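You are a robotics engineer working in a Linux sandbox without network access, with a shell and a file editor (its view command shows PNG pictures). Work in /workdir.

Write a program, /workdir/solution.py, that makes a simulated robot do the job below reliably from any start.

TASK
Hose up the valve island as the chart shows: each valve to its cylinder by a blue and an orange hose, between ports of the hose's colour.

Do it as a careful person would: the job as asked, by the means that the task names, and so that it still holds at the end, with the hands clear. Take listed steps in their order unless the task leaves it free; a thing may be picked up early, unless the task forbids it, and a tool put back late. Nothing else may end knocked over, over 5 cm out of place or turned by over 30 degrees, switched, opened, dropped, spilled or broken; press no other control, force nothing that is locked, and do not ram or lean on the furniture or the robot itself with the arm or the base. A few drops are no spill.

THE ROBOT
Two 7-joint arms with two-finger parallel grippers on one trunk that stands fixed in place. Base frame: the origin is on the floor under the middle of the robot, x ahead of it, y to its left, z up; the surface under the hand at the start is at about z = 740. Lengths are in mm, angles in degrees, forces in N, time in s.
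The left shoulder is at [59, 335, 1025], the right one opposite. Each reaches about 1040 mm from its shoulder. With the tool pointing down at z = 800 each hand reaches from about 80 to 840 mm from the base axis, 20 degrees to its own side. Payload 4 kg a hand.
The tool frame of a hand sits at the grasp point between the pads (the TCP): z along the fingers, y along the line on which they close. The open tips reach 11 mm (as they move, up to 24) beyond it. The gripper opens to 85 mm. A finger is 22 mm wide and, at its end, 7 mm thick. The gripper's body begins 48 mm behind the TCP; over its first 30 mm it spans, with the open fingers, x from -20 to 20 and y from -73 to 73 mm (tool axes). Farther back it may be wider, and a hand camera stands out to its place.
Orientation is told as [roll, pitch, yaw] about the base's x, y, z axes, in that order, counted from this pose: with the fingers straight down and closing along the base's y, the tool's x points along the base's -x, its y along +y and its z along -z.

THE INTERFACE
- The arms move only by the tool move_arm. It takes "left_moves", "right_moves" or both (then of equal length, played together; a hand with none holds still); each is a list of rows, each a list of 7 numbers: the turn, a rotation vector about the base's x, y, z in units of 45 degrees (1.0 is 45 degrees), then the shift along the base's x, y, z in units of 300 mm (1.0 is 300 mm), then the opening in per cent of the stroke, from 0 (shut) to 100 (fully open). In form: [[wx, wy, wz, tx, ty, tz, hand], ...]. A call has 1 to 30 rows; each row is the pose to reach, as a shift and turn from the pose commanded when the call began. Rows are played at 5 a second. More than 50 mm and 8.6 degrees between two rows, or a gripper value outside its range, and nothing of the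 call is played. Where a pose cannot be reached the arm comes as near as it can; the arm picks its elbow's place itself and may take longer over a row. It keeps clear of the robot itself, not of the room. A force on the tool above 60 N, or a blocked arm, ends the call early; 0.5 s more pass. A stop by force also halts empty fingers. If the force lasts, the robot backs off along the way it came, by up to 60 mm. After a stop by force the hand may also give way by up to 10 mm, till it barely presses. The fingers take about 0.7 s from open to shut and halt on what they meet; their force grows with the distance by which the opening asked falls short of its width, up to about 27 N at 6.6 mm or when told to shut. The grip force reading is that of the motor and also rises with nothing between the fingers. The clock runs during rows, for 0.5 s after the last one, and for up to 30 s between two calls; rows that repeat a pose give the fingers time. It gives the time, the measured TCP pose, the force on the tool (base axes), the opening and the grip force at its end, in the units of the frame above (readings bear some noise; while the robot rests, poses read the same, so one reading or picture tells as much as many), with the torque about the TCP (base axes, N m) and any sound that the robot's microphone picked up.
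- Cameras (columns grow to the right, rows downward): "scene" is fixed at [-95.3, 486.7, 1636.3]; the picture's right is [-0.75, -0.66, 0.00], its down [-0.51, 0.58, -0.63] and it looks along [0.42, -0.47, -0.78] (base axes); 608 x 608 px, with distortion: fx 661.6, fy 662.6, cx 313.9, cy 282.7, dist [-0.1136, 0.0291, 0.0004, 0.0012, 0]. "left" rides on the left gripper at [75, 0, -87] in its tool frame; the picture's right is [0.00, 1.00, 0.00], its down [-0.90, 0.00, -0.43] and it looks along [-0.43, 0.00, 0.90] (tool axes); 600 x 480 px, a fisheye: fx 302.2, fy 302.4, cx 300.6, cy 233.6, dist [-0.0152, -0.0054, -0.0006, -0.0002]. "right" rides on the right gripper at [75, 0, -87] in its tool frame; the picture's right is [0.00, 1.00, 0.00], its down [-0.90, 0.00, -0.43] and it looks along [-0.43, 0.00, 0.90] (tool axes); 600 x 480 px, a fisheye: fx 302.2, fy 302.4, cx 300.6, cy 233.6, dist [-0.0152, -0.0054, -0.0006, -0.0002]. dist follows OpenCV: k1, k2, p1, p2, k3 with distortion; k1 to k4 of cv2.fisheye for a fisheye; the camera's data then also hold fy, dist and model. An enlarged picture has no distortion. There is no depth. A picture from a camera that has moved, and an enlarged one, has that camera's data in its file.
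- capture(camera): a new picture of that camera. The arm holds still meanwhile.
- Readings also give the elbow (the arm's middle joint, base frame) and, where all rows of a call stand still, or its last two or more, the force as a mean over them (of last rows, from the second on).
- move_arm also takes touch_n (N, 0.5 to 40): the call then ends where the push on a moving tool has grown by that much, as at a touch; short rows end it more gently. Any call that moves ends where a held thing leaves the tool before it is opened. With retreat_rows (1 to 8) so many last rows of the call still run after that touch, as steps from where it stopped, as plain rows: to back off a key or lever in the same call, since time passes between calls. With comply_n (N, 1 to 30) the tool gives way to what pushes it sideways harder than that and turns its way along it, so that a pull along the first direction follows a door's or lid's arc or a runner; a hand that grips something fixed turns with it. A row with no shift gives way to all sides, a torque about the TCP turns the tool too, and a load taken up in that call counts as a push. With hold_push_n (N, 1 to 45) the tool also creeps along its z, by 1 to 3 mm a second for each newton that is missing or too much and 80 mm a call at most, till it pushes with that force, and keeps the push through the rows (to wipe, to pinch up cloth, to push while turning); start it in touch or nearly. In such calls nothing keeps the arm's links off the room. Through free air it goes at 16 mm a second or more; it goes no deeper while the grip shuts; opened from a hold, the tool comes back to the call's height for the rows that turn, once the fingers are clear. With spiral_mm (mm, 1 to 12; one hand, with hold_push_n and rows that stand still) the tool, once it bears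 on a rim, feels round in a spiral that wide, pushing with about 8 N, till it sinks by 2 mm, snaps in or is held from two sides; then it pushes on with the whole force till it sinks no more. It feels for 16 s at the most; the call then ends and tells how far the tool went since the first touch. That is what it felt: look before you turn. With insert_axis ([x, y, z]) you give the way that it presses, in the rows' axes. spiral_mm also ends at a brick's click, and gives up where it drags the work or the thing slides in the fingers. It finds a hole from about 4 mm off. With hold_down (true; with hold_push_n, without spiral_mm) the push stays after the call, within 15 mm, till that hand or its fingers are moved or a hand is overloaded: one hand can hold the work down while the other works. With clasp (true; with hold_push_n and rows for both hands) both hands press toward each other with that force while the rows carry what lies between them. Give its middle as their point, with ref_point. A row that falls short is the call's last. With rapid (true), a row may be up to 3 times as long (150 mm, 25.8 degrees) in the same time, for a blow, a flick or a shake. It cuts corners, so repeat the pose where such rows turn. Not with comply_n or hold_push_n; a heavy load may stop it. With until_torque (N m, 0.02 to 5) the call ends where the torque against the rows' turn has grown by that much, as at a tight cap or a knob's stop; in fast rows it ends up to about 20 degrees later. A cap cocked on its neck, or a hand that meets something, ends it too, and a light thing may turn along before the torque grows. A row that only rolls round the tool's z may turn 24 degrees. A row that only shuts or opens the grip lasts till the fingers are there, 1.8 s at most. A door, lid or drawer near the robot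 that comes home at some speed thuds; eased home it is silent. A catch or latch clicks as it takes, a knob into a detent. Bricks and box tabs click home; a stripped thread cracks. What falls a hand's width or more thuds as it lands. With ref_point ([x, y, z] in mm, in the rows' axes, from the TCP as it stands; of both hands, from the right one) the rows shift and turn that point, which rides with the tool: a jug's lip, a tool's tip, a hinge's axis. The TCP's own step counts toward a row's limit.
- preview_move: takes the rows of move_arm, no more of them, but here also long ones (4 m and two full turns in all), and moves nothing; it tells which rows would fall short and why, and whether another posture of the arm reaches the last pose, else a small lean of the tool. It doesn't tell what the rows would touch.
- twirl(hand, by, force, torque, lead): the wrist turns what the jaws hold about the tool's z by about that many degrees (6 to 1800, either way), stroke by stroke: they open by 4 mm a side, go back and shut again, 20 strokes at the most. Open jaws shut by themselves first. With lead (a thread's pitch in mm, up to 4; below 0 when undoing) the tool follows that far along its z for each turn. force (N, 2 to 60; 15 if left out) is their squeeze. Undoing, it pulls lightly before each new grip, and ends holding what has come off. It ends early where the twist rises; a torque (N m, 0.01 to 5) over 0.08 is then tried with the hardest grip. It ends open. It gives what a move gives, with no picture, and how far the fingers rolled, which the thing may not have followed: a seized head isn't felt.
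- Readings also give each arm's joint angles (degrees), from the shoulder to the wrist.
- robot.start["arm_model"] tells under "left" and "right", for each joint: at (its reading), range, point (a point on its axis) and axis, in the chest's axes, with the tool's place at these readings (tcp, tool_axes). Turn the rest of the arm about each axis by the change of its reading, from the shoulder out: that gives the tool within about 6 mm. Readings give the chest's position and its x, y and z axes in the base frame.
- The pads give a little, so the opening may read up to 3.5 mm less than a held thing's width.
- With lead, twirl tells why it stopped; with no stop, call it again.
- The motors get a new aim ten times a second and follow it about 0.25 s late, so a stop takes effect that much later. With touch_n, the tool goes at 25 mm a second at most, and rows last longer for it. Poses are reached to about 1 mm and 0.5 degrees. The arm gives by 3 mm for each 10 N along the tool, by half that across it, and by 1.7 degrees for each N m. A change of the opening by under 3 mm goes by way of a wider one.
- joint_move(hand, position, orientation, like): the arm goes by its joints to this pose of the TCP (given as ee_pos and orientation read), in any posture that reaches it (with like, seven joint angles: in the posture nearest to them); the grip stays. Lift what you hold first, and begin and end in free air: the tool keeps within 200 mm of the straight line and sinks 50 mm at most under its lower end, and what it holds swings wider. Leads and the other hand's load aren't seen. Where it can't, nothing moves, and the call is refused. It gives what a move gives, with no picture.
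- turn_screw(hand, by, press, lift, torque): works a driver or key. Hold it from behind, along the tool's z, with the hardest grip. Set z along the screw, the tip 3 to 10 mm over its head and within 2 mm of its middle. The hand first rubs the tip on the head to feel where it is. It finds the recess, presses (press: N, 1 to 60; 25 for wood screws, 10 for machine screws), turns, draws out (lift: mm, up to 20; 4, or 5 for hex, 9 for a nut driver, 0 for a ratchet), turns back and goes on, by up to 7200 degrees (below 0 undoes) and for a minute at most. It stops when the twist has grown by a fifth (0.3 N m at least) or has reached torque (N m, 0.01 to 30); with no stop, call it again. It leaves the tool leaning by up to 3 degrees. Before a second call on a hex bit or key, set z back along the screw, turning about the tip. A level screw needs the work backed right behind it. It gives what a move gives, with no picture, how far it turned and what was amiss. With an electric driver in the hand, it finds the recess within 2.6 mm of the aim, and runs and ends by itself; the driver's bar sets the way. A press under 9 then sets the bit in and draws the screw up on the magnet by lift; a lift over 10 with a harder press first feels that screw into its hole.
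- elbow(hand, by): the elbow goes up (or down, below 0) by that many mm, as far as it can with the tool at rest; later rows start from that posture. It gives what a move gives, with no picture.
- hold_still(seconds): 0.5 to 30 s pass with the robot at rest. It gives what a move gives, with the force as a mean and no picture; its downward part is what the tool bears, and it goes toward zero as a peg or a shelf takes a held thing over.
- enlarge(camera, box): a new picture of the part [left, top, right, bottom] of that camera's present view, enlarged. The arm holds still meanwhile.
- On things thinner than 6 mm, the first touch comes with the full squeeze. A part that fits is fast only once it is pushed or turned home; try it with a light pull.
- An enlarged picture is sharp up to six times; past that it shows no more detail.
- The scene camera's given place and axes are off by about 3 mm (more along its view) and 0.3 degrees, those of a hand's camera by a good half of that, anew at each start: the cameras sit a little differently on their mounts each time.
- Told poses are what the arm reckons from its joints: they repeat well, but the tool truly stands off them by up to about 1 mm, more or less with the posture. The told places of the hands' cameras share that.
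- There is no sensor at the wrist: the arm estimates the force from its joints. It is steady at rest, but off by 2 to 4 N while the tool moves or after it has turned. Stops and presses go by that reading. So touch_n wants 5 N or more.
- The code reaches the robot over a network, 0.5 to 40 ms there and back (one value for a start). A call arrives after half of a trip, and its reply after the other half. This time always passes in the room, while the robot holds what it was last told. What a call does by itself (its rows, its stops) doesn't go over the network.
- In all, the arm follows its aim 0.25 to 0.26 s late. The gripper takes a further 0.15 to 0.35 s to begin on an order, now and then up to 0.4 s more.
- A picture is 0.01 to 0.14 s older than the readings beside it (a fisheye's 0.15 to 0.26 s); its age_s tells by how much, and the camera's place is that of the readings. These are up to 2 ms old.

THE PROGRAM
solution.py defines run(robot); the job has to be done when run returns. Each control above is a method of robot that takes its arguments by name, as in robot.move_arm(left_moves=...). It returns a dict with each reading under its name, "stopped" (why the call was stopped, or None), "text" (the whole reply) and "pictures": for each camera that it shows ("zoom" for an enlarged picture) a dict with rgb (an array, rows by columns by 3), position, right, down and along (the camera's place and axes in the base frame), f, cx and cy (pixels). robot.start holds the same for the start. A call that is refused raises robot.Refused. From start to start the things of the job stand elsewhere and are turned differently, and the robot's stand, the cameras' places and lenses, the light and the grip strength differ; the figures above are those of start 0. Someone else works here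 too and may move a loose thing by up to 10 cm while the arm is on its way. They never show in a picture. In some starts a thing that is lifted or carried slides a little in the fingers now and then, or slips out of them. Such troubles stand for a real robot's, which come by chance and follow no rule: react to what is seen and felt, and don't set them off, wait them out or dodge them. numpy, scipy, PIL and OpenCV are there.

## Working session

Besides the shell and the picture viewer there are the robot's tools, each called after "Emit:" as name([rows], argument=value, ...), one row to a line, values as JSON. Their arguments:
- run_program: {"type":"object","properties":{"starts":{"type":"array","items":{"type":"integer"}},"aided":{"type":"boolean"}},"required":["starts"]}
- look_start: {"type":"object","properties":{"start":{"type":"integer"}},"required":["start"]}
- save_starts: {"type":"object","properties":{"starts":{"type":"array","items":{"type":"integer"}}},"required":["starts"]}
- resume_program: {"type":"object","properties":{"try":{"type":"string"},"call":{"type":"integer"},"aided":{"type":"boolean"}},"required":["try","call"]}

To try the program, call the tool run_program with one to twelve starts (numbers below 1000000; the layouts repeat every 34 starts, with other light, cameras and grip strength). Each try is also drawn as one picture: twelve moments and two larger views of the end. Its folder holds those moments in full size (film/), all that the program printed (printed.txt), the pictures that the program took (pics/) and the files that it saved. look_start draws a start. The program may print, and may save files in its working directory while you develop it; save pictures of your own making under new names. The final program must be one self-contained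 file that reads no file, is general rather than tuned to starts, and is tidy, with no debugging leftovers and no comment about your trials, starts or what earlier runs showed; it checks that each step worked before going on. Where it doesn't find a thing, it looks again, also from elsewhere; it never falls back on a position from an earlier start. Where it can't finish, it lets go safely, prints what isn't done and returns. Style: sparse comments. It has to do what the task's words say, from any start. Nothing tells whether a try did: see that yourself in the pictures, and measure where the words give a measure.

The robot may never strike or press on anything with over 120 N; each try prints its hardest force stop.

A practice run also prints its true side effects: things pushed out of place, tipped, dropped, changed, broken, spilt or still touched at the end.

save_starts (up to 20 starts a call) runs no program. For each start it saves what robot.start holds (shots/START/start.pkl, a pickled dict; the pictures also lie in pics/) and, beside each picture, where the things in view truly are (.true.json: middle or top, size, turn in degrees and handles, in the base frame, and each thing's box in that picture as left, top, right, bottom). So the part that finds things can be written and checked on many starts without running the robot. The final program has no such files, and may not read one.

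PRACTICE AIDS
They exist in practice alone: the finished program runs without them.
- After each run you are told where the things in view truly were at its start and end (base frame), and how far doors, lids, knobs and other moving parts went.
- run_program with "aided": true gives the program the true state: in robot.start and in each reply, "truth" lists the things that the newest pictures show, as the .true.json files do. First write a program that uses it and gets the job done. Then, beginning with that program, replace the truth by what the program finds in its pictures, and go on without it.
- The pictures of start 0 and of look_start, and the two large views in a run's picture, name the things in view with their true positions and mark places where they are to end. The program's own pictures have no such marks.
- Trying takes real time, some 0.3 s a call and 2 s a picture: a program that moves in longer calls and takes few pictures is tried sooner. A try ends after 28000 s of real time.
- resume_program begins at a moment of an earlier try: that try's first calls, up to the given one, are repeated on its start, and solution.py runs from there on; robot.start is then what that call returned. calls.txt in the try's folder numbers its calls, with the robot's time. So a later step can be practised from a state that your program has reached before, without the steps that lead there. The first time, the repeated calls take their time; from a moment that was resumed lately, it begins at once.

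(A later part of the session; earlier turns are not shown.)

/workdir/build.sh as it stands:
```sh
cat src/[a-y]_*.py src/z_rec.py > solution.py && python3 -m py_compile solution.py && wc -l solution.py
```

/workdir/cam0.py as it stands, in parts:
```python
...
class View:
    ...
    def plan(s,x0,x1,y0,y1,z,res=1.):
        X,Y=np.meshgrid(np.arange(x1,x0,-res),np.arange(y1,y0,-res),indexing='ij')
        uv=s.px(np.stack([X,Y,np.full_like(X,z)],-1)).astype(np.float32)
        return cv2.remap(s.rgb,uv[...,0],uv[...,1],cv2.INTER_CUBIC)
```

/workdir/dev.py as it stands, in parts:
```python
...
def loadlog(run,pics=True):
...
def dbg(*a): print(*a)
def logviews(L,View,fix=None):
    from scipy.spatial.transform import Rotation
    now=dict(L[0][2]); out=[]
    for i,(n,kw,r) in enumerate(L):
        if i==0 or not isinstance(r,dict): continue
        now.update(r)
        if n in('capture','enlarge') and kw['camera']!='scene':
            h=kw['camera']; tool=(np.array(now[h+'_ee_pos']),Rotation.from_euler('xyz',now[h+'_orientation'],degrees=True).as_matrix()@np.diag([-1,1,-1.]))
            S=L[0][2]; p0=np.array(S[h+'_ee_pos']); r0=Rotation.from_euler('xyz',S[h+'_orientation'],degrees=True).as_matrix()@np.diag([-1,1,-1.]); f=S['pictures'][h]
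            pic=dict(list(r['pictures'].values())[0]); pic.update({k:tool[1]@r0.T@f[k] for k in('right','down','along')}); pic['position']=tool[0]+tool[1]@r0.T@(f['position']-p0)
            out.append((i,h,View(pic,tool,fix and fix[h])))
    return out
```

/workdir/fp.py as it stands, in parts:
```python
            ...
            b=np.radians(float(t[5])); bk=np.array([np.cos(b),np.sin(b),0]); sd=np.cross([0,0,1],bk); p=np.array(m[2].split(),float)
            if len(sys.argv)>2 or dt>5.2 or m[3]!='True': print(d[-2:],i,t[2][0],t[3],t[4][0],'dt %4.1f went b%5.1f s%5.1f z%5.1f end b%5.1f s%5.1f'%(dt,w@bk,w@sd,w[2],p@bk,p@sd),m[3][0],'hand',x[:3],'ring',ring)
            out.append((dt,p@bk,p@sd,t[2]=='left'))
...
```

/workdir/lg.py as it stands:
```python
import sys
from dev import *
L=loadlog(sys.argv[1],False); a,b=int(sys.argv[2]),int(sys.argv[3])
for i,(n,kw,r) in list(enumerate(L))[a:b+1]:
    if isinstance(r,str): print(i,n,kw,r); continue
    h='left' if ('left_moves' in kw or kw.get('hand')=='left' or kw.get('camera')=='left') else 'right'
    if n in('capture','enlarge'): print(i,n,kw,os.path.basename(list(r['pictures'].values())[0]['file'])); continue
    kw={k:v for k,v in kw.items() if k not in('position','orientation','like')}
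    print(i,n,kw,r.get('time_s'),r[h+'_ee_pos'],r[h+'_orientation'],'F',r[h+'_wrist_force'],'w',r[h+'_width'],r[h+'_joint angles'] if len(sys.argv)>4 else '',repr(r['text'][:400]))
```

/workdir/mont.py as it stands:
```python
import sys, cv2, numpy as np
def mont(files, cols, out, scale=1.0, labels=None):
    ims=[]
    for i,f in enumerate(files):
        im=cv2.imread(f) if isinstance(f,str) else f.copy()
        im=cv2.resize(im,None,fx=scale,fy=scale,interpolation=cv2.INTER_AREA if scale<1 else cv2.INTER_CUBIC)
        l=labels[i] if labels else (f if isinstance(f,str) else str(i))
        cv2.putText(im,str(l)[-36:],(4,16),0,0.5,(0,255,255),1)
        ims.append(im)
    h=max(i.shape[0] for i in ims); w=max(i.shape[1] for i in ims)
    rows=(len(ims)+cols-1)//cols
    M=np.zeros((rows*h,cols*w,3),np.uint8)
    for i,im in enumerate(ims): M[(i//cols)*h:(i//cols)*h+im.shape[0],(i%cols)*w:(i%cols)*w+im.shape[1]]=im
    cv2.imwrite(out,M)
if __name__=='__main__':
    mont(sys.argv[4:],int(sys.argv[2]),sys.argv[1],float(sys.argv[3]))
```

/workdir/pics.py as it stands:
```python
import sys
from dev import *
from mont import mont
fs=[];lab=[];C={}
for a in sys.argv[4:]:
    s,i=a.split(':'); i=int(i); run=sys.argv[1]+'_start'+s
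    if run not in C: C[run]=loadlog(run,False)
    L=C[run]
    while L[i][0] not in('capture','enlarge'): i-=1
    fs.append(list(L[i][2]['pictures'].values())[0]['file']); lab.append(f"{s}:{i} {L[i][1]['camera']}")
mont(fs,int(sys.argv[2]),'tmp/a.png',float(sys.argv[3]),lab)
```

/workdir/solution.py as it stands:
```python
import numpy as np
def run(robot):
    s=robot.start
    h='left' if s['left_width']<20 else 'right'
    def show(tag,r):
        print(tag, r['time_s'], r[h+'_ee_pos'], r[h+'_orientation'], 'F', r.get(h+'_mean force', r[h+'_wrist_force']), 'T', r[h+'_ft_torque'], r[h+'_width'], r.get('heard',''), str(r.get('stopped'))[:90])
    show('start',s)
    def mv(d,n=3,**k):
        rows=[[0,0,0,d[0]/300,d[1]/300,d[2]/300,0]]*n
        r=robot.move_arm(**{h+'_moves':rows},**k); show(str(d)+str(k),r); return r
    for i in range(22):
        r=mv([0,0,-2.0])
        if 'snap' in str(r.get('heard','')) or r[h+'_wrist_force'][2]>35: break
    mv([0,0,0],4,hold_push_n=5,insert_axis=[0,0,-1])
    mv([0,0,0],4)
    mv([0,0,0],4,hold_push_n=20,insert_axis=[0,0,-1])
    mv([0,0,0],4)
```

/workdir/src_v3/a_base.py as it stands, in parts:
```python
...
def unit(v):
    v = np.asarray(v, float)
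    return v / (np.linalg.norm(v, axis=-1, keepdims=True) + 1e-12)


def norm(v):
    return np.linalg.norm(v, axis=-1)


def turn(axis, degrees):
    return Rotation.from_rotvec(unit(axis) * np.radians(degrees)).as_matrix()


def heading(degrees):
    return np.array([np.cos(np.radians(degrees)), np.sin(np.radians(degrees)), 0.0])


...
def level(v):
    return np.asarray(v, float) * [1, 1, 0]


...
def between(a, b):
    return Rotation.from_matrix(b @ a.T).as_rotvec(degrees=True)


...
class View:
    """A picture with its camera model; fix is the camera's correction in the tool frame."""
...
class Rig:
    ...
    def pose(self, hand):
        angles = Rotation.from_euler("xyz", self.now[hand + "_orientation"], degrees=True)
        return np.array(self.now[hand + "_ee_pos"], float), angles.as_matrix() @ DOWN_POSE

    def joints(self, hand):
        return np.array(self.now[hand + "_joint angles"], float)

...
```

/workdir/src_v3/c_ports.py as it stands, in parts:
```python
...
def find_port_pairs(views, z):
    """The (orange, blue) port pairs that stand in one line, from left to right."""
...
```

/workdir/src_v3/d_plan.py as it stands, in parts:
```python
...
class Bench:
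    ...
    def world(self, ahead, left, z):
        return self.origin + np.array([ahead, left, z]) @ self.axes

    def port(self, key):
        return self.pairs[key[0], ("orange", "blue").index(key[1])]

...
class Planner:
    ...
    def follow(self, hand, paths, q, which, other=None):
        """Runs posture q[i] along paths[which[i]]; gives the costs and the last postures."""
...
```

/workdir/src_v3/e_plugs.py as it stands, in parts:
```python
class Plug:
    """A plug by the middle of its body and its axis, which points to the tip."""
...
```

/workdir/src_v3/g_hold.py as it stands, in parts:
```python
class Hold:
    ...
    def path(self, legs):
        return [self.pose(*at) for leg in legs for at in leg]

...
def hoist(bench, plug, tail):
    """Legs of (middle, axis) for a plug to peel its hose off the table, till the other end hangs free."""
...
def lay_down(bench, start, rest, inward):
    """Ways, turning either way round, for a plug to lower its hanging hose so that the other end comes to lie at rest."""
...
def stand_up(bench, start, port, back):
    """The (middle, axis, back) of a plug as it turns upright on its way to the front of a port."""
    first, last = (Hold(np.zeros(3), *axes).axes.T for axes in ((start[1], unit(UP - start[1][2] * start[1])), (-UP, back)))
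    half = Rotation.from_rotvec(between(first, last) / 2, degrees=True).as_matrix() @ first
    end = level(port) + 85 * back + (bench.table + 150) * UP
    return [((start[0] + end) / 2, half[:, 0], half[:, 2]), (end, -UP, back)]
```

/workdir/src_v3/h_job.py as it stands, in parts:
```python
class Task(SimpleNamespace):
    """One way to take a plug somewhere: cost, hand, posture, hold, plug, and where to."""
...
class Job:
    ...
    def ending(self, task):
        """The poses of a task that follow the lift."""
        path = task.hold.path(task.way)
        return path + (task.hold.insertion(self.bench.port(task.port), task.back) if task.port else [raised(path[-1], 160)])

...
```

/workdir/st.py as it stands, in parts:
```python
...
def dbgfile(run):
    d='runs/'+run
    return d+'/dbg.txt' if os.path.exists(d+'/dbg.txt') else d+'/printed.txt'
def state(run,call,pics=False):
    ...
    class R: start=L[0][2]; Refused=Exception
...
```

Emit:
resume_program(try="015_start34", call=90)

```text
start 34: the program ran to its end; ended at 275 s after 26 calls; force stops 0; side effects: vi blue hose a is still touched; picture: runs/016_start34/film.png
truly, at the start (base frame, mm): blue air hose middle [251.0, 132.0, 743.0]; blue hose plug middle [258.0, -52.0, 747.0], turned 4.0 degrees; blue hose plug middle [232.0, 316.0, 747.0], turned 4.0 degrees; blue air hose middle [325.0, 200.0, 743.0]; blue hose plug middle [322.0, 19.0, 747.0], turned 14.0 degrees; blue hose plug middle [323.0, 383.0, 747.0], turned 6.0 degrees; blue air hose middle [330.0, 168.0, 744.0]; blue hose plug middle [369.0, -9.0, 747.0], turned 2.0 degrees; blue hose plug middle [275.0, 341.0, 747.0], turned 2.0 degrees; orange air hose middle [313.0, -437.0, 743.0]; orange hose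 plug middle [271.0, -257.0, 747.0], turned 11.0 degrees; orange hose plug middle [344.0, -619.0, 747.0], turned 11.0 degrees; orange air hose middle [361.0, -269.0, 744.0]; orange hose plug middle [307.0, -93.0, 747.0], turned 9.0 degrees; orange hose plug middle [415.0, -446.0, 747.0], turned 17.0 degrees; orange air hose middle [355.0, -346.0, 743.0]
truly, at the end (base frame, mm): blue air hose middle [251.0, 132.0, 743.0]; blue hose plug middle [258.0, -52.0, 747.0], turned 4.0 degrees; blue hose plug middle [232.0, 316.0, 747.0], turned 4.0 degrees; blue air hose middle [549.0, -230.0, 858.0]; blue hose plug middle [519.0, -339.0, 804.0], turned -141.0 degrees; blue hose plug middle [510.0, -100.0, 797.0], turned 40.0 degrees; blue air hose middle [318.0, 161.0, 743.0]; blue hose plug middle [362.0, -18.0, 747.0], turned 18.0 degrees; blue hose plug middle [276.0, 341.0, 747.0], turned 6.0 degrees; orange air hose middle [313.0, -437.0, 743.0]; orange hose plug middle [271.0, -257.0, 747.0], turned 11.0 degrees; orange hose plug middle [344.0, -619.0, 747.0], turned 11.0 degrees; orange air hose middle [361.0, -269.0, 744.0]; orange hose plug middle [307.0, -93.0, 747.0], turned 9.0 degrees; orange hose plug middle [415.0, -446.0, 747.0], turned 17.0 degrees; orange air hose middle [355.0, -346.0, 743.0]
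[0, 0, -2.0]{} 253.3 [494.8, -330.1, 823.7] [-0.6, -60.9, -24.3] F [-2.39, 3.47, 9.85] T [-0.23, -0.22, 0.28] 15.7  None
[0, 0, -2.0]{} 254.4 [494.9, -330.2, 823.6] [-0.9, -61.0, -24.1] F [-3.16, 3.25, 12.08] T [-0.12, -0.19, 0.24] 15.7  None
[0, 0, -2.0]{} 255.5 [495.0, -330.2, 823.4] [-0.9, -61.2, -24.0] F [-3.71, 3.74, 14.25] T [-0.21, -0.25, 0.21] 15.7  None
[0, 0, -2.0]{} 256.6 [495.7, -330.8, 823.1] [-1.0, -61.4, -23.9] F [-3.32, 3.58, 15.73] T [-0.1, -0.25, 0.11] 15.7  None
[0, 0, -2.0]{} 257.8 [495.6, -330.7, 823.1] [-1.1, -61.5, -23.8] F [-2.45, 3.12, 16.57] T [-0.18, -0.38, 0.16] 15.7  None
[0, 0, -2.0]{} 258.9 [496.9, -331.2, 822.7] [-1.2, -61.7, -23.7] F [-1.92, 3.25, 18.41] T [-0.07, -0.3, 0.08] 15.7  None
[0, 0, -2.0]{} 260.0 [497.5, -331.6, 822.3] [-1.2, -61.9, -23.6] F [-1.38, 2.91, 20.13] T [-0.3, -0.19, 0.13] 15.7  None
[0, 0, -2.0]{} 261.1 [498.3, -331.9, 821.8] [-1.3, -62.1, -23.5] F [-1.43, 2.74, 21.47] T [-0.26, -0.23, 0.21] 15.7  None
[0, 0, -2.0]{} 262.2 [498.8, -332.1, 821.5] [-1.6, -62.3, -23.3] F [-0.73, 2.27, 22.45] T [-0.26, -0.22, 0.14] 15.7  None
[0, 0, -2.0]{} 263.3 [499.3, -332.1, 821.2] [-1.7, -62.4, -23.1] F [-0.59, 2.09, 23.81] T [-0.37, -0.33, 0.22] 15.7  None
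[0, 0, -2.0]{} 264.4 [500.4, -332.8, 820.6] [-1.8, -62.5, -23.0] F [-0.45, 1.96, 24.95] T [-0.17, -0.51, 0.27] 15.7  None
[0, 0, -2.0]{} 265.6 [500.3, -332.8, 820.4] [-1.8, -62.7, -23.0] F [0.19, 1.41, 25.88] T [-0.2, -0.48, 0.23] 15.7  None
[0, 0, -2.0]{} 266.7 [501.5, -333.0, 817.6] [-1.8, -62.8, -22.9] F [1.13, 0.68, 25.63] T [-0.2, -0.51, 0.18] 14.0  None
[0, 0, -2.0]{} 267.8 [501.6, -333.3, 817.0] [-1.8, -62.8, -23.0] F [0.82, 1.58, 26.4] T [-0.37, -0.36, 0.03] 13.5  None
[0, 0, -2.0]{} 268.9 [501.9, -333.4, 816.5] [-1.9, -62.9, -22.9] F [0.36, 1.32, 27.44] T [-0.49, -0.44, 0.28] 13.5  None
[0, 0, -2.0]{} 270.0 [503.4, -334.0, 814.1] [-2.1, -62.9, -22.7] F [2.19, -0.64, 27.04] T [-0.55, -0.43, 0.39] 13.5  None
[0, 0, 0]{'hold_push_n': 5, 'insert_axis': [0, 0, -1]} 271.4 [501.0, -330.9, 811.2] [-0.9, -61.3, -24.0] F [5.2, -3.52, 11.94] T [-0.41, -0.48, 0.26] 13.5  None
[0, 0, 0]{} 272.7 [501.0, -330.9, 811.2] [-0.9, -61.3, -24.0] F [5.86, -4.27, 5.69] T [-0.41, -0.45, 0.22] 13.5  None
[0, 0, 0]{'hold_push_n': 20, 'insert_axis': [0, 0, -1]} 274.0 [500.8, -330.9, 810.8] [-1.3, -61.9, -23.4] F [2.01, 0.83, 14.87] T [-0.27, -0.52, 0.04] 13.5  None
[0, 0, 0]{} 275.3 [500.7, -330.9, 810.7] [-1.3, -62.0, -23.4] F [0.81, 2.42, 18.49] T [-0.23, -0.46, 0.07] 13.5  None
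```

```bash
cd /workdir; sh build.sh; cat t11.py dev.py | head -80; cat > t30.py <<'E'
from st import *
import glob
np.set_printoptions(precision=1,suppress=True,linewidth=200)
for d in sorted(glob.glob('runs/015_start*')):
    run=d[5:]
    if not os.path.isdir(d): continue
    L=loadlog(run,False)
    org=None
    for l in open(d+'/dbg.txt'):
        m=re.search(r'bench \[(.*?)\] (\S+)',l)
        if m: org=np.array(m[1].split(),float); org=np.round(org/10)*10
        m=re.search(r'(LEAD|TRAIL) (\w+) \((\d), .(\w+).\).* (\d)$',l)
        if m: kind,hand,port,hold=m[1],m[2],org+[40*(m[4]=='blue'),(185,38,0,-38,-140,-235)[int(m[3])],788.3],SLANTED[int(m[5])]; ih=[]
        m=re.search(r'in hand \[(.*?)\] (\S+) (\S+)',l)
        if m: ih.append(np.array(m[1].split(),float))
        m=re.match(r'\[(\d+) .* felt',l)
        if m:
            i=int(m[1]); out=[]
            for k in (i-1,i,i+1):
                r=L[k][2]
                if isinstance(r,str) or hand+'_ee_pos' not in r: continue
                p=np.array(r[hand+'_ee_pos']); R=Rotation.from_euler('xyz',r[hand+'_orientation'],degrees=True).as_matrix()@DOWN_POSE
                out.append(hold.axes@(R.T@(port-p)-hold.centre))
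            print(run[-2:],i,kind,hand[0],SLANTED.index(hold),'ih',ih[0][1:3],ih[-1][1:3],'dt %4.1f'%(L[i][2]['time_s']-L[i-1][2]['time_s']),*out,L[i][2][hand+'_width'],L[i+1][2].get('heard',''))
E
python3 t30.py
```

```text
1601 solution.py
from dev import *; import time
exec(code()); np.set_printoptions(precision=2,suppress=True,linewidth=200)
def calib(run):
    f=f'tmp/cal_{run}.pkl'
    L=loadlog(run)
    if not os.path.exists(f):
        V=logviews(L,View); cal=[(h,v) for i,h,v in V if v.fisheye][:8]
        pairs=find_port_pairs([View(L[0][2]['pictures'][h]) for h in HANDS],788)
        pickle.dump(calibrate(cal,pairs)[:2],open(f,'wb'))
    P,fix=pickle.load(open(f,'rb'))
    return L,Bench(P),{i:v for i,h,v in logviews(L,View,fix)}
if __name__=='__main__':
  L,b,V=calib('008_start12')
  c=np.array([378,-45.2,747.])
  for CORNERS in (15.4,16.2):
    O=[Outline(V[i],'blue',c) for i in (30,32)]
    for roll in (0,30): print(CORNERS,roll,refine(O,[*c,-89,0,roll]))
    for o in O: print('  single',refine([o],[*c,-89,0,30]))
  ims=[]
  for i in (37,40):
    v=V[i]; p,r=v.tool; H=Hold(); cen=p+r@H.centre; ax=r@H.axis; bk=r@H.back
    print('cam in hold frame',(v.origin-cen)@ax,(v.origin-cen)@bk,(v.origin-cen)@r[:,1])
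    s,y=np.meshgrid(np.arange(32,-28,-.07),np.arange(-14,14,.07),indexing='ij')
    im=np.ascontiguousarray(v.sample(v.rgb,cen+s[...,None]*ax+y[...,None]*r[:,1]-3*bk)[...,::-1])
    for k in range(-25,31,5): cv2.putText(im,str(k),(0,int((32-k)/.07)),0,.5,(0,255,255)); cv2.line(im,(0,int((32-k)/.07)),(60,int((32-k)/.07)),(0,255,255))
    ims.append(im)
  for i in (30,32):
    v=V[i]; ax=heading(-89)
    im=np.ascontiguousarray(v.sample(v.rgb,c+s[...,None]*ax+y[...,None]*np.cross(ax,UP))[...,::-1])
    for k in range(-25,31,5): cv2.putText(im,str(k),(0,int((32-k)/.07)),0,.5,(0,255,255)); cv2.line(im,(0,int((32-k)/.07)),(60,int((32-k)/.07)),(0,255,255))
    ims.append(im)
  from mont import mont; mont(ims,4,'tmp/a.png',1)
import numpy as np, cv2, json, glob, os, pickle
def load(path):
    path=path.replace('.png','')
    d=json.load(open(path+'.json'))
    for k in ('position','right','down','along'): d[k]=np.array(d[k],float)
    d['rgb']=cv2.imread(path+'.png')[:,:,::-1].copy()
    return d
def save(path,rgb): cv2.imwrite(path,rgb[:,:,::-1] if rgb.ndim==3 else rgb)
def loadlog(run,pics=True):
    d=sorted(glob.glob(f'runs/{run}'))[0]
    L=json.load(open(d+'/log.json'))
    files=sorted((f for f in glob.glob(d+'/pics/*.png') if not os.path.basename(f).startswith('000')),key=lambda f:int(os.path.basename(f).split('_')[0]))
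    k=0
    for i,(n,kw,r) in enumerate(L):
        if isinstance(r,dict):
            for c,p in r['pictures'].items():
                if i==0: f=d+f'/pics/000_{c}.png'
                else: f=files[k]; k+=1
                assert f.endswith(c+'.png'),(f,c)
                p['file']=f
                if pics: p['rgb']=cv2.imread(f)[:,:,::-1].copy()
    return L
SRC=['a_base','b_kin','c_ports','d_plan','e_plugs','f_chart','g_hold','h_job']
def code(): return ''.join(open(f'src/{n}.py').read() for n in SRC if os.path.exists(f'src/{n}.py'))
def dbg(*a): print(*a)
def logviews(L,View,fix=None):
    from scipy.spatial.transform import Rotation
    now=dict(L[0][2]); out=[]
    for i,(n,kw,r) in enumerate(L):
        if i==0 or not isinstance(r,dict): continue
        now.update(r)
        if n in('capture','enlarge') and kw['camera']!='scene':
            h=kw['camera']; tool=(np.array(now[h+'_ee_pos']),Rotation.from_euler('xyz',now[h+'_orientation'],degrees=True).as_matrix()@np.diag([-1,1,-1.]))
            S=L[0][2]; p0=np.array(S[h+'_ee_pos']); r0=Rotation.from_euler('xyz',S[h+'_orientation'],degrees=True).as_matrix()@np.diag([-1,1,-1.]); f=S['pictures'][h]
            pic=dict(list(r['pictures'].values())[0]); pic.update({k:tool[1]@r0.T@f[k] for k in('right','down','along')}); pic['position']=tool[0]+tool[1]@r0.T@(f['position']-p0)
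            out.append((i,h,View(pic,tool,fix and fix[h])))
    return out
34 57 LEAD r 0 ih [-0.8  1.2] [-0.9  0.8] dt  8.9 [27.  -0.5  1.4] [16.   0.4 -3. ] [10.8  0.4 -2.2] 15.7 snap
34 91 TRAIL l 0 ih [-0.5  1.7] [-0.5  1.3] dt  5.0 [27.6 -1.3  3.5] [15.5 -0.3 -0. ] [14.8 -0.6  1.8] 15.7 
34 133 TRAIL r 0 ih [-0.7  1.9] [-0.8  1.6] dt  8.0 [28.3 -2.7  2.1] [17.8 -0.5  2.5] [16.2 -0.9  4.2] 15.7 
34 197 TRAIL r 1 ih [-1.3  1. ] [-1.3  1. ] dt 18.2 [27.1 -0.3  2.2] [13.2 -0.2 -0.5] [10.7  0.2  0.4] 15.7 snap
34 235 LEAD r 0 ih [-0.7  1.4] [-0.5  1.4] dt 12.7 [28.4 -1.2  1.8] [16.9  0.3 -3.4] [11.3  0.1 -2. ] 15.7 snap
35 61 LEAD r 0 ih [-0.5  2.3] [-0.5  1.9] dt  9.8 [26.6 -1.1  2.1] [13.5  0.2  1.2] [12.4 -0.2  2.2] 13.7 
35 125 LEAD l 0 ih [-0.4  1.8] [-0.4  1.5] dt  9.7 [26.7 -1.   2.4] [14.1  0.6 -0.9] [13.4  0.3  0.7] 13.7 
35 187 LEAD l 0 ih [-0.5  1.2] [-0.5  1. ] dt  3.3 [26.2 -0.6  1.8] [16.6  0.2  3.6] [15.4  0.2  6. ] 15.6 
38 133 LEAD l 0 ih [-0.3  1.4] [-0.4  0.7] dt  4.7 [28.5  0.3  2. ] [16.9 -0.2 -0. ] [16.1  0.   2.2] 15.5 
38 220 LEAD l 0 ih [-0.3  0.9] [-0.3  1.5] dt  5.0 [27.8  0.7  1.2] [16.7 -0.2 -0.7] [16.   0.   1.5] 15.5 
40 58 LEAD r 0 ih [-0.5  1.9] [0.4 1.2] dt  9.6 [27.2 -1.5  2.9] [15.2 -1.9  1.4] [11.  -1.1  2.1] 14.1 snap
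40 92 TRAIL l 0 ih [-0.4  1.8] [-0.4  1.3] dt  3.5 [27.3 -1.6  2.3] [16.6 -1.   2.9] [16.  -1.1  5. ] 15.6 
40 134 TRAIL r 0 ih [-0.8  4.5] [-1.   3.9] dt  9.0 [26.8 -1.7  4.6] [15.  -1.   0.6] [10.2 -1.1  1.2] 13.7 snap
40 171 LEAD l 0 ih [-0.4  1.4] [-0.3  0.7] dt  8.2 [26.6 -1.8  1.3] [15.4  0.2  6.3] [13.8 -0.   7.3] 15.6 
40 205 TRAIL r 0 ih [-0.5  2.1] [-0.5  1.9] dt 17.3 [28.1 -0.1  3.7] [21.7 -7.   5.3] [32.2 -7.1  0. ] 13.7 
40 209 TRAIL r 0 ih [-0.5  2.1] [-0.3  0.4] dt  8.5 [27.2 -1.2  3.4] [13.4 -0.9 -1.3] [12.2 -1.   0. ] 13.7 
40 250 TRAIL r 0 ih [-0.5  2.1] [-0.6  1.6] dt 12.4 [27.8 -0.7  3.6] [13.1 -0.7  2.1] [11.1 -0.5  2. ] 15.2 snap
45 132 LEAD r 0 ih [-0.4  1.5] [-0.  1.] dt  3.3 [28.1 -0.6  1.5] [15.9 -0.1  1.5] [15.  -0.1  3.7] 15.6 
45 195 LEAD r 0 ih [-0.4  0.8] [-0.1  0.7] dt  8.5 [26.5 -0.   1.1] [15.7  1.5 -1.2] [13.9  0.9  2.5] 15.6 
46 83 LEAD l 0 ih [-0.4  1.1] [-0.3  0.6] dt 14.2 [26.3 -1.2  1.7] [16.1  0.2  2.1] [15.8  0.   3.7] 13.7 
46 172 LEAD l 0 ih [-0.3  2.3] [-0.3  1.1] dt 13.9 [26.7 -0.6  2.9] [18.3  1.   2.7] [15.5 -0.   4.4] 14.1 
46 206 TRAIL r 0 ih [-0.5  0.9] [-0.5  2.1] dt  2.8 [26.8 -0.2  1.8] [16.3  0.5  1.1] [14.8  0.9  3.8] 15.6 
46 268 TRAIL l 0 ih [0.4 3.5] [0.5 3.5] dt  7.7 [26.9 -0.7  3.8] [15.7  0.6 -0.4] [10.7  0.2  0.3] 13.7 snap
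47 83 LEAD l 0 ih [-0.7  1.7] [-0.1  0.6] dt  3.0 [26.7 -1.3  1.6] [16.3  0.5  1.9] [15.4  0.6  4.7] 15.6 
47 144 LEAD r 0 ih [-0.5  1.4] [-0.3  0.8] dt  7.9 [27.3 -1.2  1.8] [16.3 -0.1 -2.1] [11.2 -0.5 -0.7] 15.6 snap
47 177 TRAIL r 0 ih [-0.5  2.7] [-0.6  2.9] dt  8.9 [28.6 -1.1  3. ] [16.5 -0.7  1.7] [13.   0.1  1.8] 13.6 snap
47 214 LEAD l 0 ih [-0.7  2.1] [0.3 3.7] dt  8.7 [27.5 -1.1  2.2] [17.1  0.6 -1.7] [14.6 -0.2 -0.9] 13.6 
48 83 LEAD l 0 ih [-0.1  1.5] [-0.1  3.5] dt  6.1 [27.8 -1.  -0.9] [17.  -0.3  3.9] [16.1 -0.6  3.9] 13.7 
48 169 LEAD r 0 ih [-0.4  0.8] [-0.5  2.3] dt 15.2 [26.7 -1.   0.6] [12.2 -1.7 -2. ] [10.1 -1.5 -1.4] 15.6 snap
49 57 LEAD r 0 ih [-0.8  1.4] [-1.5  3.4] dt 14.2 [26.9  0.3  1.8] [12.2  0.2  1.5] [10.8  0.1  1.7] 13.7 
49 90 TRAIL r 0 ih [-0.7  2. ] [-0.7  1.5] dt  8.5 [27.1  0.3  3.1] [16.6  1.9 -1.6] [10.   1.6  0.1] 15.6 snap
49 127 LEAD l 0 ih [-0.5  2.5] [-0.3  1.8] dt  4.9 [26.3  0.   4.2] [16.4  1.1  1. ] [11.3  0.5  1.8] 15.6 snap
49 155 TRAIL r 0 ih [-0.6  2.3] [-0.6  2. ] dt 10.2 [26.8 -0.1  2.6] [11.3  1.6  2.5] [11.1  1.5  3.7] 15.6 
49 199 LEAD r 1 ih [-0.8  0.7] [-0.8  0.7] dt 14.6 [26.5  0.8  1.6] [10.6  0.4  0.8] [10.3  0.8  1.2] 15.6 
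49 227 TRAIL l 0 ih [-0.4  2.2] [-0.3  1.7] dt  2.8 [26.8  0.   2.8] [16.5  0.9  2.1] [11.9  0.5  3. ] 15.6 snap
50 130 LEAD r 0 ih [-0.6  2.4] [-0.6  1.7] dt  6.2 [27.  -0.7  2.8] [15.7  0.7  0.1] [11.2  0.6  1.3] 15.5 snap
50 214 TRAIL r 0 ih [-0.8  3.2] [-0.9  4.4] dt 17.3 [27.  -1.   2.6] [23.  -1.1 -3.5] [33.4  3.2 -3.1] 13.6 
50 218 TRAIL r 0 ih [-0.8  3.2] [-0.8  5.2] dt  7.0 [26.7 -1.1  2.7] [14.   0.1  4.1] [10.3  0.1  3.9] 13.6 snap
50 255 LEAD l 0 ih [-0.6  2.3] [-0.9  1.8] dt  2.8 [26.8 -1.5  1.6] [17.3 -0.7  3.8] [16.2 -1.   6.9] 15.5 
51 58 LEAD r 0 ih [-0.5  2.7] [-0.3  1.5] dt 17.5 [27.9 -1.1  2.9] [12.6  1.  -1.2] [10.8  1.  -0.9] 13.9 snap
51 92 TRAIL l 0 ih [-0.2  2.3] [-0.3 13. ] dt 16.4 [27.1 -0.5  1.2] [12.7 -0.3  0.5] [11.8 -0.5  0.9] 13.7 
51 128 LEAD l 0 ih [-0.5  1.6] [0.2 3.2] dt  5.5 [28.2 -0.8  2.3] [16.1  0.2  0.2] [14.9  0.1  0.6] 13.7 
51 181 LEAD r 0 ih [-0.6  1.9] [-1.2  6.1] dt 10.4 [27.2 -0.9  1.6] [15.7  0.5  1.8] [12.   0.3  1.8] 13.7 snap
51 208 TRAIL r 0 ih [-0.9  2.5] [-1.2  1.9] dt 13.5 [28.7 -2.   3.2] [16.2  0.1 -0.2] [11.6 -0.1  0. ] 13.7 snap
52 133 LEAD l 0 ih [-0.4  0.7] [-0.4  1.7] dt 13.9 [27.5 -0.2  0.8] [11.3 -0.2 -0.3] [11.   0.4  1.4] 15.3 
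52 209 LEAD l 0 ih [-0.3  1. ] [-0.4  0.3] dt  2.8 [26.8 -0.2  1.4] [16.2  0.   2.3] [15.1 -0.2  4.5] 15.6 
```

```bash
cd /workdir; cat > ex5.py <<'E'
import numpy as np
from scipy.spatial.transform import Rotation
BACK=3.0
def run(robot):
    s=robot.start
    h='left' if s['left_width']<20 else 'right'
    R=lambda r: Rotation.from_euler('xyz',r[h+'_orientation'],degrees=True)
    z=R(s).apply([0,0,-1]); back=-z*[1,1,0]; back/=np.linalg.norm(back); side=np.cross([0,0,1],back); A=np.array([back,side,[0,0,1]])
    np.set_printoptions(precision=1,suppress=True)
    p0=np.array(s[h+'_ee_pos'])
    F=lambda r: np.array(r.get(h+'_mean force', r[h+'_wrist_force']))
    def show(tag,r):
        print(tag, A@(r[h+'_ee_pos']-p0), 'rot', A@(R(r)*R(s).inv()).as_rotvec(degrees=True), 'F', A@F(r), 'T', A@r[h+'_ft_torque']*10, r[h+'_width'], r.get('heard',''), str(r.get('stopped'))[20:60], file=open('dbg.txt','a'))
    show('start',s)
    def mv(d,n=3,w=(0,0,0),**k):
        d=np.array(d,float)
        rows=[[*(np.array(w)/45),*(d/300),0]]*n
        r=robot.move_arm(**{h+'_moves':rows},**k); show(str(A@d)+str(k),r); return r
    r=mv(back*BACK); F0=F(r)
    r=mv([0,0,-13],touch_n=6)
    for i in range(12):
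        f=F(r)-F0
        r=mv([0.3*f[0],0.3*f[1],-3.0],w=(R(s)*R(r).inv()).as_rotvec(degrees=True)*0.7)
        if 'snap' in str(r.get('heard','')) or r[h+'_wrist_force'][2]>32: break
    mv([0,0,0],4)
    mv([0,0,0],8,hold_push_n=1,insert_axis=[0,0,-1])
    mv([0,0,0],4)
E
cp ex5.py solution.py
```

```text
(no output)
```

Emit:
resume_program(try="015_start34", call=90)

```text
start 34: the program ran to its end; ended at 260 s after 12 calls; force stops 0; side effects: vi blue hose a is still touched; picture: runs/017_start34/film.png
truly, at the start (base frame, mm): blue air hose middle [251.0, 132.0, 743.0]; blue hose plug middle [258.0, -52.0, 747.0], turned 4.0 degrees; blue hose plug middle [232.0, 316.0, 747.0], turned 4.0 degrees; blue air hose middle [325.0, 200.0, 743.0]; blue hose plug middle [322.0, 19.0, 747.0], turned 14.0 degrees; blue hose plug middle [323.0, 383.0, 747.0], turned 6.0 degrees; blue air hose middle [330.0, 168.0, 744.0]; blue hose plug middle [369.0, -9.0, 747.0], turned 2.0 degrees; blue hose plug middle [275.0, 341.0, 747.0], turned 2.0 degrees; orange air hose middle [313.0, -437.0, 743.0]; orange hose plug middle [271.0, -257.0, 747.0], turned 11.0 degrees; orange hose plug middle [344.0, -619.0, 747.0], turned 11.0 degrees; orange air hose middle [361.0, -269.0, 744.0]; orange hose plug middle [307.0, -93.0, 747.0], turned 9.0 degrees; orange hose plug middle [415.0, -446.0, 747.0], turned 17.0 degrees; orange air hose middle [355.0, -346.0, 743.0]
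truly, at the end (base frame, mm): blue air hose middle [251.0, 132.0, 743.0]; blue hose plug middle [258.0, -52.0, 747.0], turned 4.0 degrees; blue hose plug middle [232.0, 316.0, 747.0], turned 4.0 degrees; blue air hose middle [527.0, -226.0, 870.0]; blue hose plug middle [510.0, -335.0, 797.0], turned -115.0 degrees; blue hose plug middle [510.0, -100.0, 797.0], turned 40.0 degrees; blue air hose middle [318.0, 161.0, 743.0]; blue hose plug middle [362.0, -18.0, 747.0], turned 18.0 degrees; blue hose plug middle [276.0, 341.0, 747.0], turned 6.0 degrees; orange air hose middle [313.0, -437.0, 743.0]; orange hose plug middle [271.0, -257.0, 747.0], turned 11.0 degrees; orange hose plug middle [344.0, -619.0, 747.0], turned 11.0 degrees; orange air hose middle [361.0, -269.0, 744.0]; orange hose plug middle [307.0, -93.0, 747.0], turned 9.0 degrees; orange hose plug middle [415.0, -446.0, 747.0], turned 17.0 degrees; orange air hose middle [355.0, -346.0, 743.0]
```

```bash
cd /workdir; cat runs/017*/dbg.txt
```

```text
start [0. 0. 0.] rot [0. 0. 0.] F [ 1.  -0.2 -0.9] T [1.2 3.  2.1] 15.7  
[ 3. -0.  0.]{} [ 2.8 -0.3  0.1] rot [0. 0. 0.] F [ 0.4 -0.3 -0.9] T [2.4 0.9 1.1] 15.7  
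[  0.   0. -13.]{'touch_n': 6} [  2.4  -1.  -10.5] rot [-0.  -0.1 -0.1] F [-1.3  0.2 -3.3] T [-1.2  0.4  0. ] 15.7  ft hand): the force on the tool changed 
[-0.5  0.2 -3. ]{} [  2.6  -0.8 -10. ] rot [-0.  -0.1 -0. ] F [ 2.9 -1.7 -0.2] T [-2.2 -0.6  0.2] 15.7  
[ 0.8 -0.4 -3. ]{} [  2.8  -0.8 -10.2] rot [0.1 0.3 0.2] F [ 3.  -1.8  2.4] T [-1.2  1.2 -0.5] 15.7  
[ 0.8 -0.4 -3. ]{} [  3.2  -0.8 -11.2] rot [0.1 0.6 0.2] F [ 2.6 -1.6  4.4] T [-3.1  1.9  0.5] 15.7  
[ 0.7 -0.4 -3. ]{} [  2.8  -0.7 -11.5] rot [-0.1  0.3 -0.1] F [ 2.7 -0.5  6.6] T [-0.4  1.7  1.2] 15.7  
[ 0.7 -0.1 -3. ]{} [  2.8  -1.  -12.3] rot [0.2 0.3 0.1] F [ 2.7 -1.1  9.2] T [-1.4  2.9  0.9] 15.7  
[ 0.7 -0.2 -3. ]{} [  3.   -0.9 -13.1] rot [ 0.2  0.6 -0. ] F [ 2.3 -1.4 11.2] T [-2.8  2.3  0.3] 15.7  
[ 0.6 -0.3 -3. ]{} [  2.8  -0.9 -17.2] rot [-0.   0.2 -0.2] F [ 2.2 -1.2 10.3] T [-1.5  2.7  0.4] 15.7 snap 
[0. 0. 0.]{} [  2.7  -0.9 -17.2] rot [-0.1  0.1 -0.1] F [ 2.2 -1.3 10.4] T [-1.6  2.5  0.4] 15.7  
[0. 0. 0.]{'hold_push_n': 1, 'insert_axis': [0, 0, -1]} [  2.8  -1.  -16.9] rot [-0.1 -0.5 -0.4] F [-2.4  1.5  2.8] T [-0.7  2.3  0.9] 15.7  
[0. 0. 0.]{} [  2.8  -1.  -16.9] rot [-0.1 -0.6 -0.4] F [-3.3  2.2  0.4] T [-0.2  1.6  0.7] 15.7  
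```

```bash
cd /workdir; sh build.sh; cat > t31.py <<'E'
from st import *
np.set_printoptions(precision=0,suppress=True,linewidth=200)
run,call=sys.argv[1],int(sys.argv[2])
job,L,V=state(run,call)
print(job.plan.arms['right'].low,job.plan.arms['right'].high)
print(L[call][0],L[call][2]['text'])
h='right'; b=job.bench
print('q',job.rig.joints(h))
c=b.world(*map(float,sys.argv[3:6])); az=float(sys.argv[6]); rest=b.world(*map(float,sys.argv[7:9]),0)
plug=Plug('blue',c,heading(az))
lift=hoist(b,plug,c-350*plug.axis); port=(5,'blue'); back=turn(UP,50)@-b.ahead; inward=unit(level(b.port(port)-rest))
for way in lay_down(b,lift[-1][-1],rest,inward):
    way=way+[stand_up(b,way[-1][-1],b.port(port),back)]
    t=Task(hold=SLANTED[0],way=way,port=port,back=back)
    poses=[job.rig.pose(h),t.hold.pose(c,plug.axis)]+t.hold.path(lift)+job.ending(t)
    q=job.rig.joints(h)[None]
    for k,(a,bb) in enumerate(zip(poses,poses[1:])):
        w,q=job.plan.follow(h,[[a,bb]],q,np.zeros(1,int),job.plan.parked['left'])
        print(k+1,bb[0],'turn',norm(between(a[1],bb[1])).round(),'from start',norm(between(poses[0][1],bb[1])).round(),q[0],w)
    print()
E
python3 t31.py 015_start45 44 -174.9 486 746.9 76 -157.7 -56.7; python3 lg.py 015_start47 133 144 j | cut -c1-260
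```

```text
1601 solution.py
calibration 0.06622527089784495 [0. 0. 0.] [4 4 8 8 8 8 5 5]
[-175. -126. -175.    2. -175. -117. -175.] [175. 126. 175. 145. 175. 117. 175.]
preview_move right hand would fall short: row 12, 13, 14, 15, 16, 17 (row 12: joint 7 at its end (1 is at the shoulder); short by 12.0 mm and 38.0 degrees; another posture of the arm reaches the last pose)
q [ 40.  55. -13.  64.  -7.  35.  35.]
133 move_arm {'right_moves': 4} 317.4 [344.6, 281.1, 797.4] [0.0, 29.7, -123.0] F [-1.5, -0.5, -1.0] w 15.6 [37.8, 64.0, -56.7, 88.8, 92.0, 47.3, -73.3] "right joints allow a turn about the tool's z of: [100.0, -240.0]"
134 enlarge {'camera': 'right', 'box': [209, 156, 394, 342]} 161_zoom.png
135 move_arm {'right_moves': 21} 322.2 [362.7, 31.9, 1078.7] [0.0, 29.9, -122.9] F [-0.3, 0.3, 0.1] w 15.6 [-16.0, 37.1, -102.3, 103.8, 55.0, 62.3, -40.2] "right joints allow a turn about the tool's z of: [180.0, -230.0]"
136 move_arm {'right_moves': 11} 324.9 [362.6, 32.7, 1126.4] [0.0, 29.9, -122.9] F [-1.3, -0.1, 0.1] w 15.6 [-16.6, 35.1, -105.5, 96.5, 50.6, 68.5, -35.5] "right joints allow a turn about the tool's z of: [180.0, -230.0]"
137 move_arm {'right_moves': 27} 330.8 [437.9, -93.7, 1126.9] [0.1, 30.5, 132.5] F [-0.1, -1.2, 0.8] w 15.6 [19.0, 26.8, -54.6, 75.9, 48.6, 102.4, -116.3] "right joints allow a turn about the tool's z of: [60.0, -300.0]"
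138 move_arm {'right_moves': 11} 333.6 [441.6, -96.9, 1086.8] [-0.1, 30.1, 131.9] F [-1.1, -1.0, 2.3] w 15.6 [17.3, 28.2, -54.9, 81.9, 48.9, 97.0, -120.5] "right joints allow a turn about the tool's z of: [60.0, -310.0]"
139 move_arm {'right_moves': 15} 337.1 [538.1, -204.5, 1039.4] [-0.1, 29.7, 131.9] F [-0.2, -2.1, 0.3] w 15.6 [-1.7, 30.3, -53.9, 88.1, 54.2, 82.8, -109.3] "right joints allow a turn about the tool's z of: [70.0, -300.0]"
140 move_arm {'right_moves': 27} 343.0 [543.9, -365.5, 902.7] [-0.4, -59.7, 50.5] F [-2.7, -1.5, -2.3] w 15.6 [-79.4, 69.0, -72.3, 115.3, 10.4, 19.0, -103.7] "right joints allow a turn about the tool's z of: [140.0, -340.0]"
141 move_arm {'right_moves': 13} 346.1 [598.5, -299.9, 838.3] [0.3, -60.0, 50.0] F [-2.5, -2.0, -0.9] w 15.6 [-64.5, 75.2, -64.7, 112.8, 10.3, 5.9, -102.2] "right joints allow a turn about the tool's z of: [150.0, -340.0]"
142 enlarge {'camera': 'right', 'box': [209, 156, 394, 342]} 171_zoom.png
143 move_arm {'right_moves': 5, 'touch_n': 12} 347.8 [598.8, -299.9, 827.5] [-0.3, -60.3, 50.0] F [0.5, 0.5, 0.4] w 15.6 [-64.5, 76.9, -64.0, 113.3, 10.9, 4.1, -101.1] "right joints allow a turn about the tool's z of: [160.0, -340.0]"
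144 move_arm {'right_moves': 5, 'hold_push_n': 10, 'spiral_mm': 5, 'insert_axis': [0, 0, -1]} 355.7 [595.0, -302.6, 815.9] [-2.2, -61.7, 52.4] F [2.1, -0.1, 0.6] w 15.6 [-65.8, 80.2, -64.1, 113.2, 11.7, 4.1, -97.5] "right joints allow a turn about the tool's zTraceback (most recent call last):
  File "/workdir/t31.py", line 11, in <module>
    lift=hoist(b,plug,c-350*plug.axis); port=(5,'blue'); back=turn(UP,50)@-b.ahead; inward=unit(level(b.port(port)-rest))
                                                                                                      ~~~~~~^^^^^^
  File "<string>", line 458, in port
IndexError: index 5 is out of bounds for axis 0 with size 4
```

```bash
cd /workdir; python3 - <<'E'
s=open('t11.py').read()
s=s.replace("pairs=find_port_pairs([View(L[0][2]['pictures'][h]) for h in HANDS],788)",
"import re; org=np.array(re.search(r'bench \\[(.*?)\\]',open('runs/'+run+'/dbg.txt').read())[1].split(),float); pairs=np.array([[org+[v,u,788.3] for v in (0,40)] for u in (185,38,0,-38,-140,-235)])")
open('t11.py','w').write(s)
E
rm tmp/cal_015*; python3 t31.py 015_start45 44 -174.9 486 746.9 76 -157.7 -56.7; grep -h "preview" runs/015_start*/dbg.txt | cut -d' ' -f3- | cut -c1-130 | sed 's/short by.*//' | sort | uniq -c
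```

```text
calibration 0.052946709562753685 [0. 0. 0.] [4 4 8 8 8 8 8 8 8 8 5 5]
[-175. -126. -175.    2. -175. -117. -175.] [175. 126. 175. 145. 175. 117. 175.]
preview_move right hand would fall short: row 12, 13, 14, 15, 16, 17 (row 12: joint 7 at its end (1 is at the shoulder); short by 12.0 mm and 38.0 degrees; another posture of the arm reaches the last pose)
q [ 40.  55. -13.  64.  -7.  35.  35.]
1 [492. 274. 767.] turn 1.0 from start 1.0 [ 42.  60. -13.  71.  -7.  23.  36.] [0.]
2 [488. 229. 933.] turn 0.0 from start 1.0 [ 39.  43. -14.  73.  -8.  38.  34.] [0.]
3 [ 479.  128. 1040.] turn 0.0 from start 1.0 [ 28.  28. -18.  80. -11.  48.  40.] [0.]
4 [ 467.   -7. 1080.] turn 0.0 from start 1.0 [  9.  16. -21.  91. -20.  55.  56.] [0.]
5 [ 467.   -7. 1128.] turn 0.0 from start 1.0 [ 10.  14. -20.  83. -19.  63.  53.] [0.]
6 [ 487. -137. 1128.] turn 59.0 from start 59.0 [ 15.   1. -13.  98.   7.  52. -14.] [0.]
7 [ 518. -262. 1128.] turn 59.0 from start 118.0 [ 19.  10.  -9.  88.  31.  73. -76.] [0.]
8 [ 522. -266. 1088.] turn 0.0 from start 118.0 [ 19.  12.  -8.  94.  32.  67. -80.] [0.]
9 [ 578. -316. 1065.] turn 0.0 from start 118.0 [ 12.  17.  -5.  91.  32.  60. -72.] [0.]
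10 [ 630. -363. 1040.] turn 0.0 from start 118.0 [  6.  23.  -4.  86.  30.  55. -66.] [0.]
11 [ 640. -442.  976.] turn 59.0 from start 156.0 [-30.  35. -13.  77. -17.  59. -56.] [0.]
12 [ 643. -516.  902.] turn 59.0 from start 162.0 [-55.  56. -22.  79. -50.  61. -57.] [0.]
13 [ 656. -500.  842.] turn 0.0 from start 162.0 [-54.  62. -22.  80. -51.  56. -52.] [0.]
14 [ 697. -450.  838.] turn 0.0 from start 162.0 [-48.  63. -24.  79. -54.  51. -53.] [0.]
15 [ 697. -450.  827.] turn 0.0 from start 162.0 [-48.  65. -24.  79. -54.  50. -52.] [0.]
16 [ 697. -450.  811.] turn 0.0 from start 162.0 [-48.  66. -24.  78. -54.  50. -51.] [0.]
17 [ 671. -483.  831.] turn 0.0 from start 162.0 [-52.  64. -23.  79. -52.  54. -51.] [0.]

     54 preview every row is in reach
      1 preview right hand would fall short: row 11, 12 (row 11: joint 7 at its end (1 is at the shoulder); 
      1 preview right hand would fall short: row 11, 12, 13, 14, 15, 16, 17 (row 11: joint 7 at its end (1 is at the shoulder); 
      5 preview right hand would fall short: row 12, 13, 14, 15, 16, 17 (row 12: joint 2, 7 at its end (1 is at the shoulder); 
     16 preview right hand would fall short: row 12, 13, 14, 15, 16, 17 (row 12: joint 7 at its end (1 is at the shoulder); 
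```

```bash
cd /workdir; grep -A200 "^\[181 " runs/015_start48/dbg.txt | cut -c1-200 | head -50; python3 pics.py 015 4 0.6 48:190 48:218 48:233 48:240 48:255 48:265 50:151 50:171
```

```text
[181 444s]    obs done
[185 448s]   cand [-201.9   46.6  747.1] [ 0. -1.  0.] True 246.34 427.2 -0.67 744.89 off 228.93 doubt 9.29
[185 448s]   cand [-167.5   62.9  747.1] [ 0. -1.  0.] True 216.78 415.08 -0.61 745.08 off 241.03 doubt 9.41
[185 448s]   cand [-173.1 -157.8  747.1] [-0.9  0.4  0. ] True 265.19 13.22 1.0 833.84 off 25.44 doubt 0.52
[185 448s] TRAIL right (5, 'blue') back 129.83 3.43 1
[190 457s] close True [749.2 155.    8.3  -7. ] [0.6 0.1 0.8] [-3.9 -2.8 -1.6]
[190 457s] no room
[194 461s]   cand [-201.8   46.4  747.1] [ 0.1 -1.   0. ] True 246.24 399.57 -0.52 748.31 off 206.17 doubt 9.06
[194 461s]   cand [-167.3   62.6  747.1] [ 0. -1. -0.] True 216.54 412.04 -0.48 744.85 off 220.41 doubt 9.2
[194 461s]   cand [-173.2 -158.1  747.1] [-0.9  0.4  0. ] True 265.4 16.62 1.0 829.26 off 0.31 doubt 0.34
[194 461s] TRAIL right (5, 'blue') back 154.83 9.45 1
[199 470s] close True [747.7 155.1   9.4  -8.6] [0.9 0.3 0.9] [-3.5 -2.8 -1.9]
[199 470s] no room
[203 474s]   cand [-202.    47.2  747.1] [ 0.1 -1.   0. ] True 246.56 421.71 -0.52 745.08 off 207.31 doubt 9.07
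[203 474s]   cand [-167.6   63.3  747.1] [ 0. -1.  0.] True 217.04 418.68 -0.48 745.08 off 221.48 doubt 9.21
[203 474s]   cand [-173.2 -157.5  747.1] [-0.9  0.4  0. ] True 265.11 16.89 1.0 831.23 off 0.56 doubt 0.34
[203 474s] TRAIL right (5, 'blue') back 154.83 16.2 0
[208 483s] close True [747.9 155.2   1.4  -8.4] [ 1.9 -0.1  0. ] [-3.  -1.6 -0.9]
[208 483s] no room
[212 487s]   cand [-167.1   62.6  747.1] [ 0. -1.  0.] True 216.33 419.51 -0.48 746.85 off 220.23 doubt 9.2
[212 487s]   cand [-201.5   46.5  747.1] [ 0.1 -1.   0. ] True 245.93 401.61 -0.52 745.08 off 205.95 doubt 9.06
[212 487s]   cand [-172.5 -158.1  747.1] [-0.9  0.4  0. ] True 264.9 16.59 1.0 830.88 off 0.91 doubt 0.34
[212 487s] SHIFT right [-172.5 -158.1  747.1] [-220.2  -55.3    0. ] 11.05
[217 496s] close True [747.8 335.   -7.2   9. ] [0.8 0.2 0. ] [0.6 1.2 1.5 2.  2.4 2.6]
[218 496s] preview every row is in reach
[233 522s]   cand [-201.2   46.1  747.1] [ 0. -1. -0.] True 245.59 422.46 -0.09 744.85 off 103.14 doubt 8.03
[233 522s]   cand [-166.6   62.5  747.1] [ 0. -1. -0.] True 215.85 415.47 -0.15 745.08 off 129.42 doubt 8.29
[233 522s]   cand [-219.7  -52.2  747.1] [-0.6  0.8  0. ] True 264.9 28.91 1.0 818.48 off 3.18 doubt 0.61
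[233 522s] SHIFT right [-219.7  -52.2  747.1] [-226.    0.    0.] 9.02
[238 532s] close True [747.6 127.   -1.2  -4. ] [-0.4 -0.5  0. ] [-3.2 -2.4 -2.  -3.2 -0.7  1.6]
[239 532s] preview every row is in reach
[242 538s] bad grip 11.2
[250 548s]   cand [-167.1   62.   747.1] [ 0. -1. -0.] True 216.22 400.48 0.03 747.17 off 85.44 doubt 7.85
[250 548s]   cand [-201.9   45.7  747.1] [ 0. -1. -0.] True 246.14 412.03 0.03 745.08 off 51.7 doubt 7.52
[250 548s]   cand [-217.   -50.7  747.1] [-0.6  0.8  0. ] True 261.97 35.2 1.0 869.85 off 51.49 doubt 1.22
[250 548s] TRAIL right (5, 'blue') back 154.83 18.17 0
[255 558s] close True [747.2 127.1  -2.1  -4. ] [0.8 0.3 0. ] [-8.2 -6.9 -5.7]
[255 558s] no room
[259 562s]   cand [-201.9   45.8  747.1] [ 0. -1.  0.] True 246.22 426.86 -0.21 745.08 off 97.66 doubt 7.98
[259 562s]   cand [-167.2   62.1  747.1] [ 0. -1.  0.] True 216.31 415.55 -0.21 745.08 off 123.31 doubt 8.23
[259 562s]   cand [-217.   -50.4  747.1] [-0.6  0.8  0. ] True 261.86 18.73 1.0 823.86 off 0.29 doubt 0.38
[259 562s] SHIFT left [-217.   -50.4  747.1] [-226.    0.    0.] 13.03
[265 578s] close True [747.9 127.2  -1.4   5.6] [0.1 0.8 0. ] [-7.1 -4.6 -2.4 -5.9 -4.6 -2.1]
[267 581s] bad grip 21.7
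[270 587s] START OVER
[276 602s] take out 15.6
```

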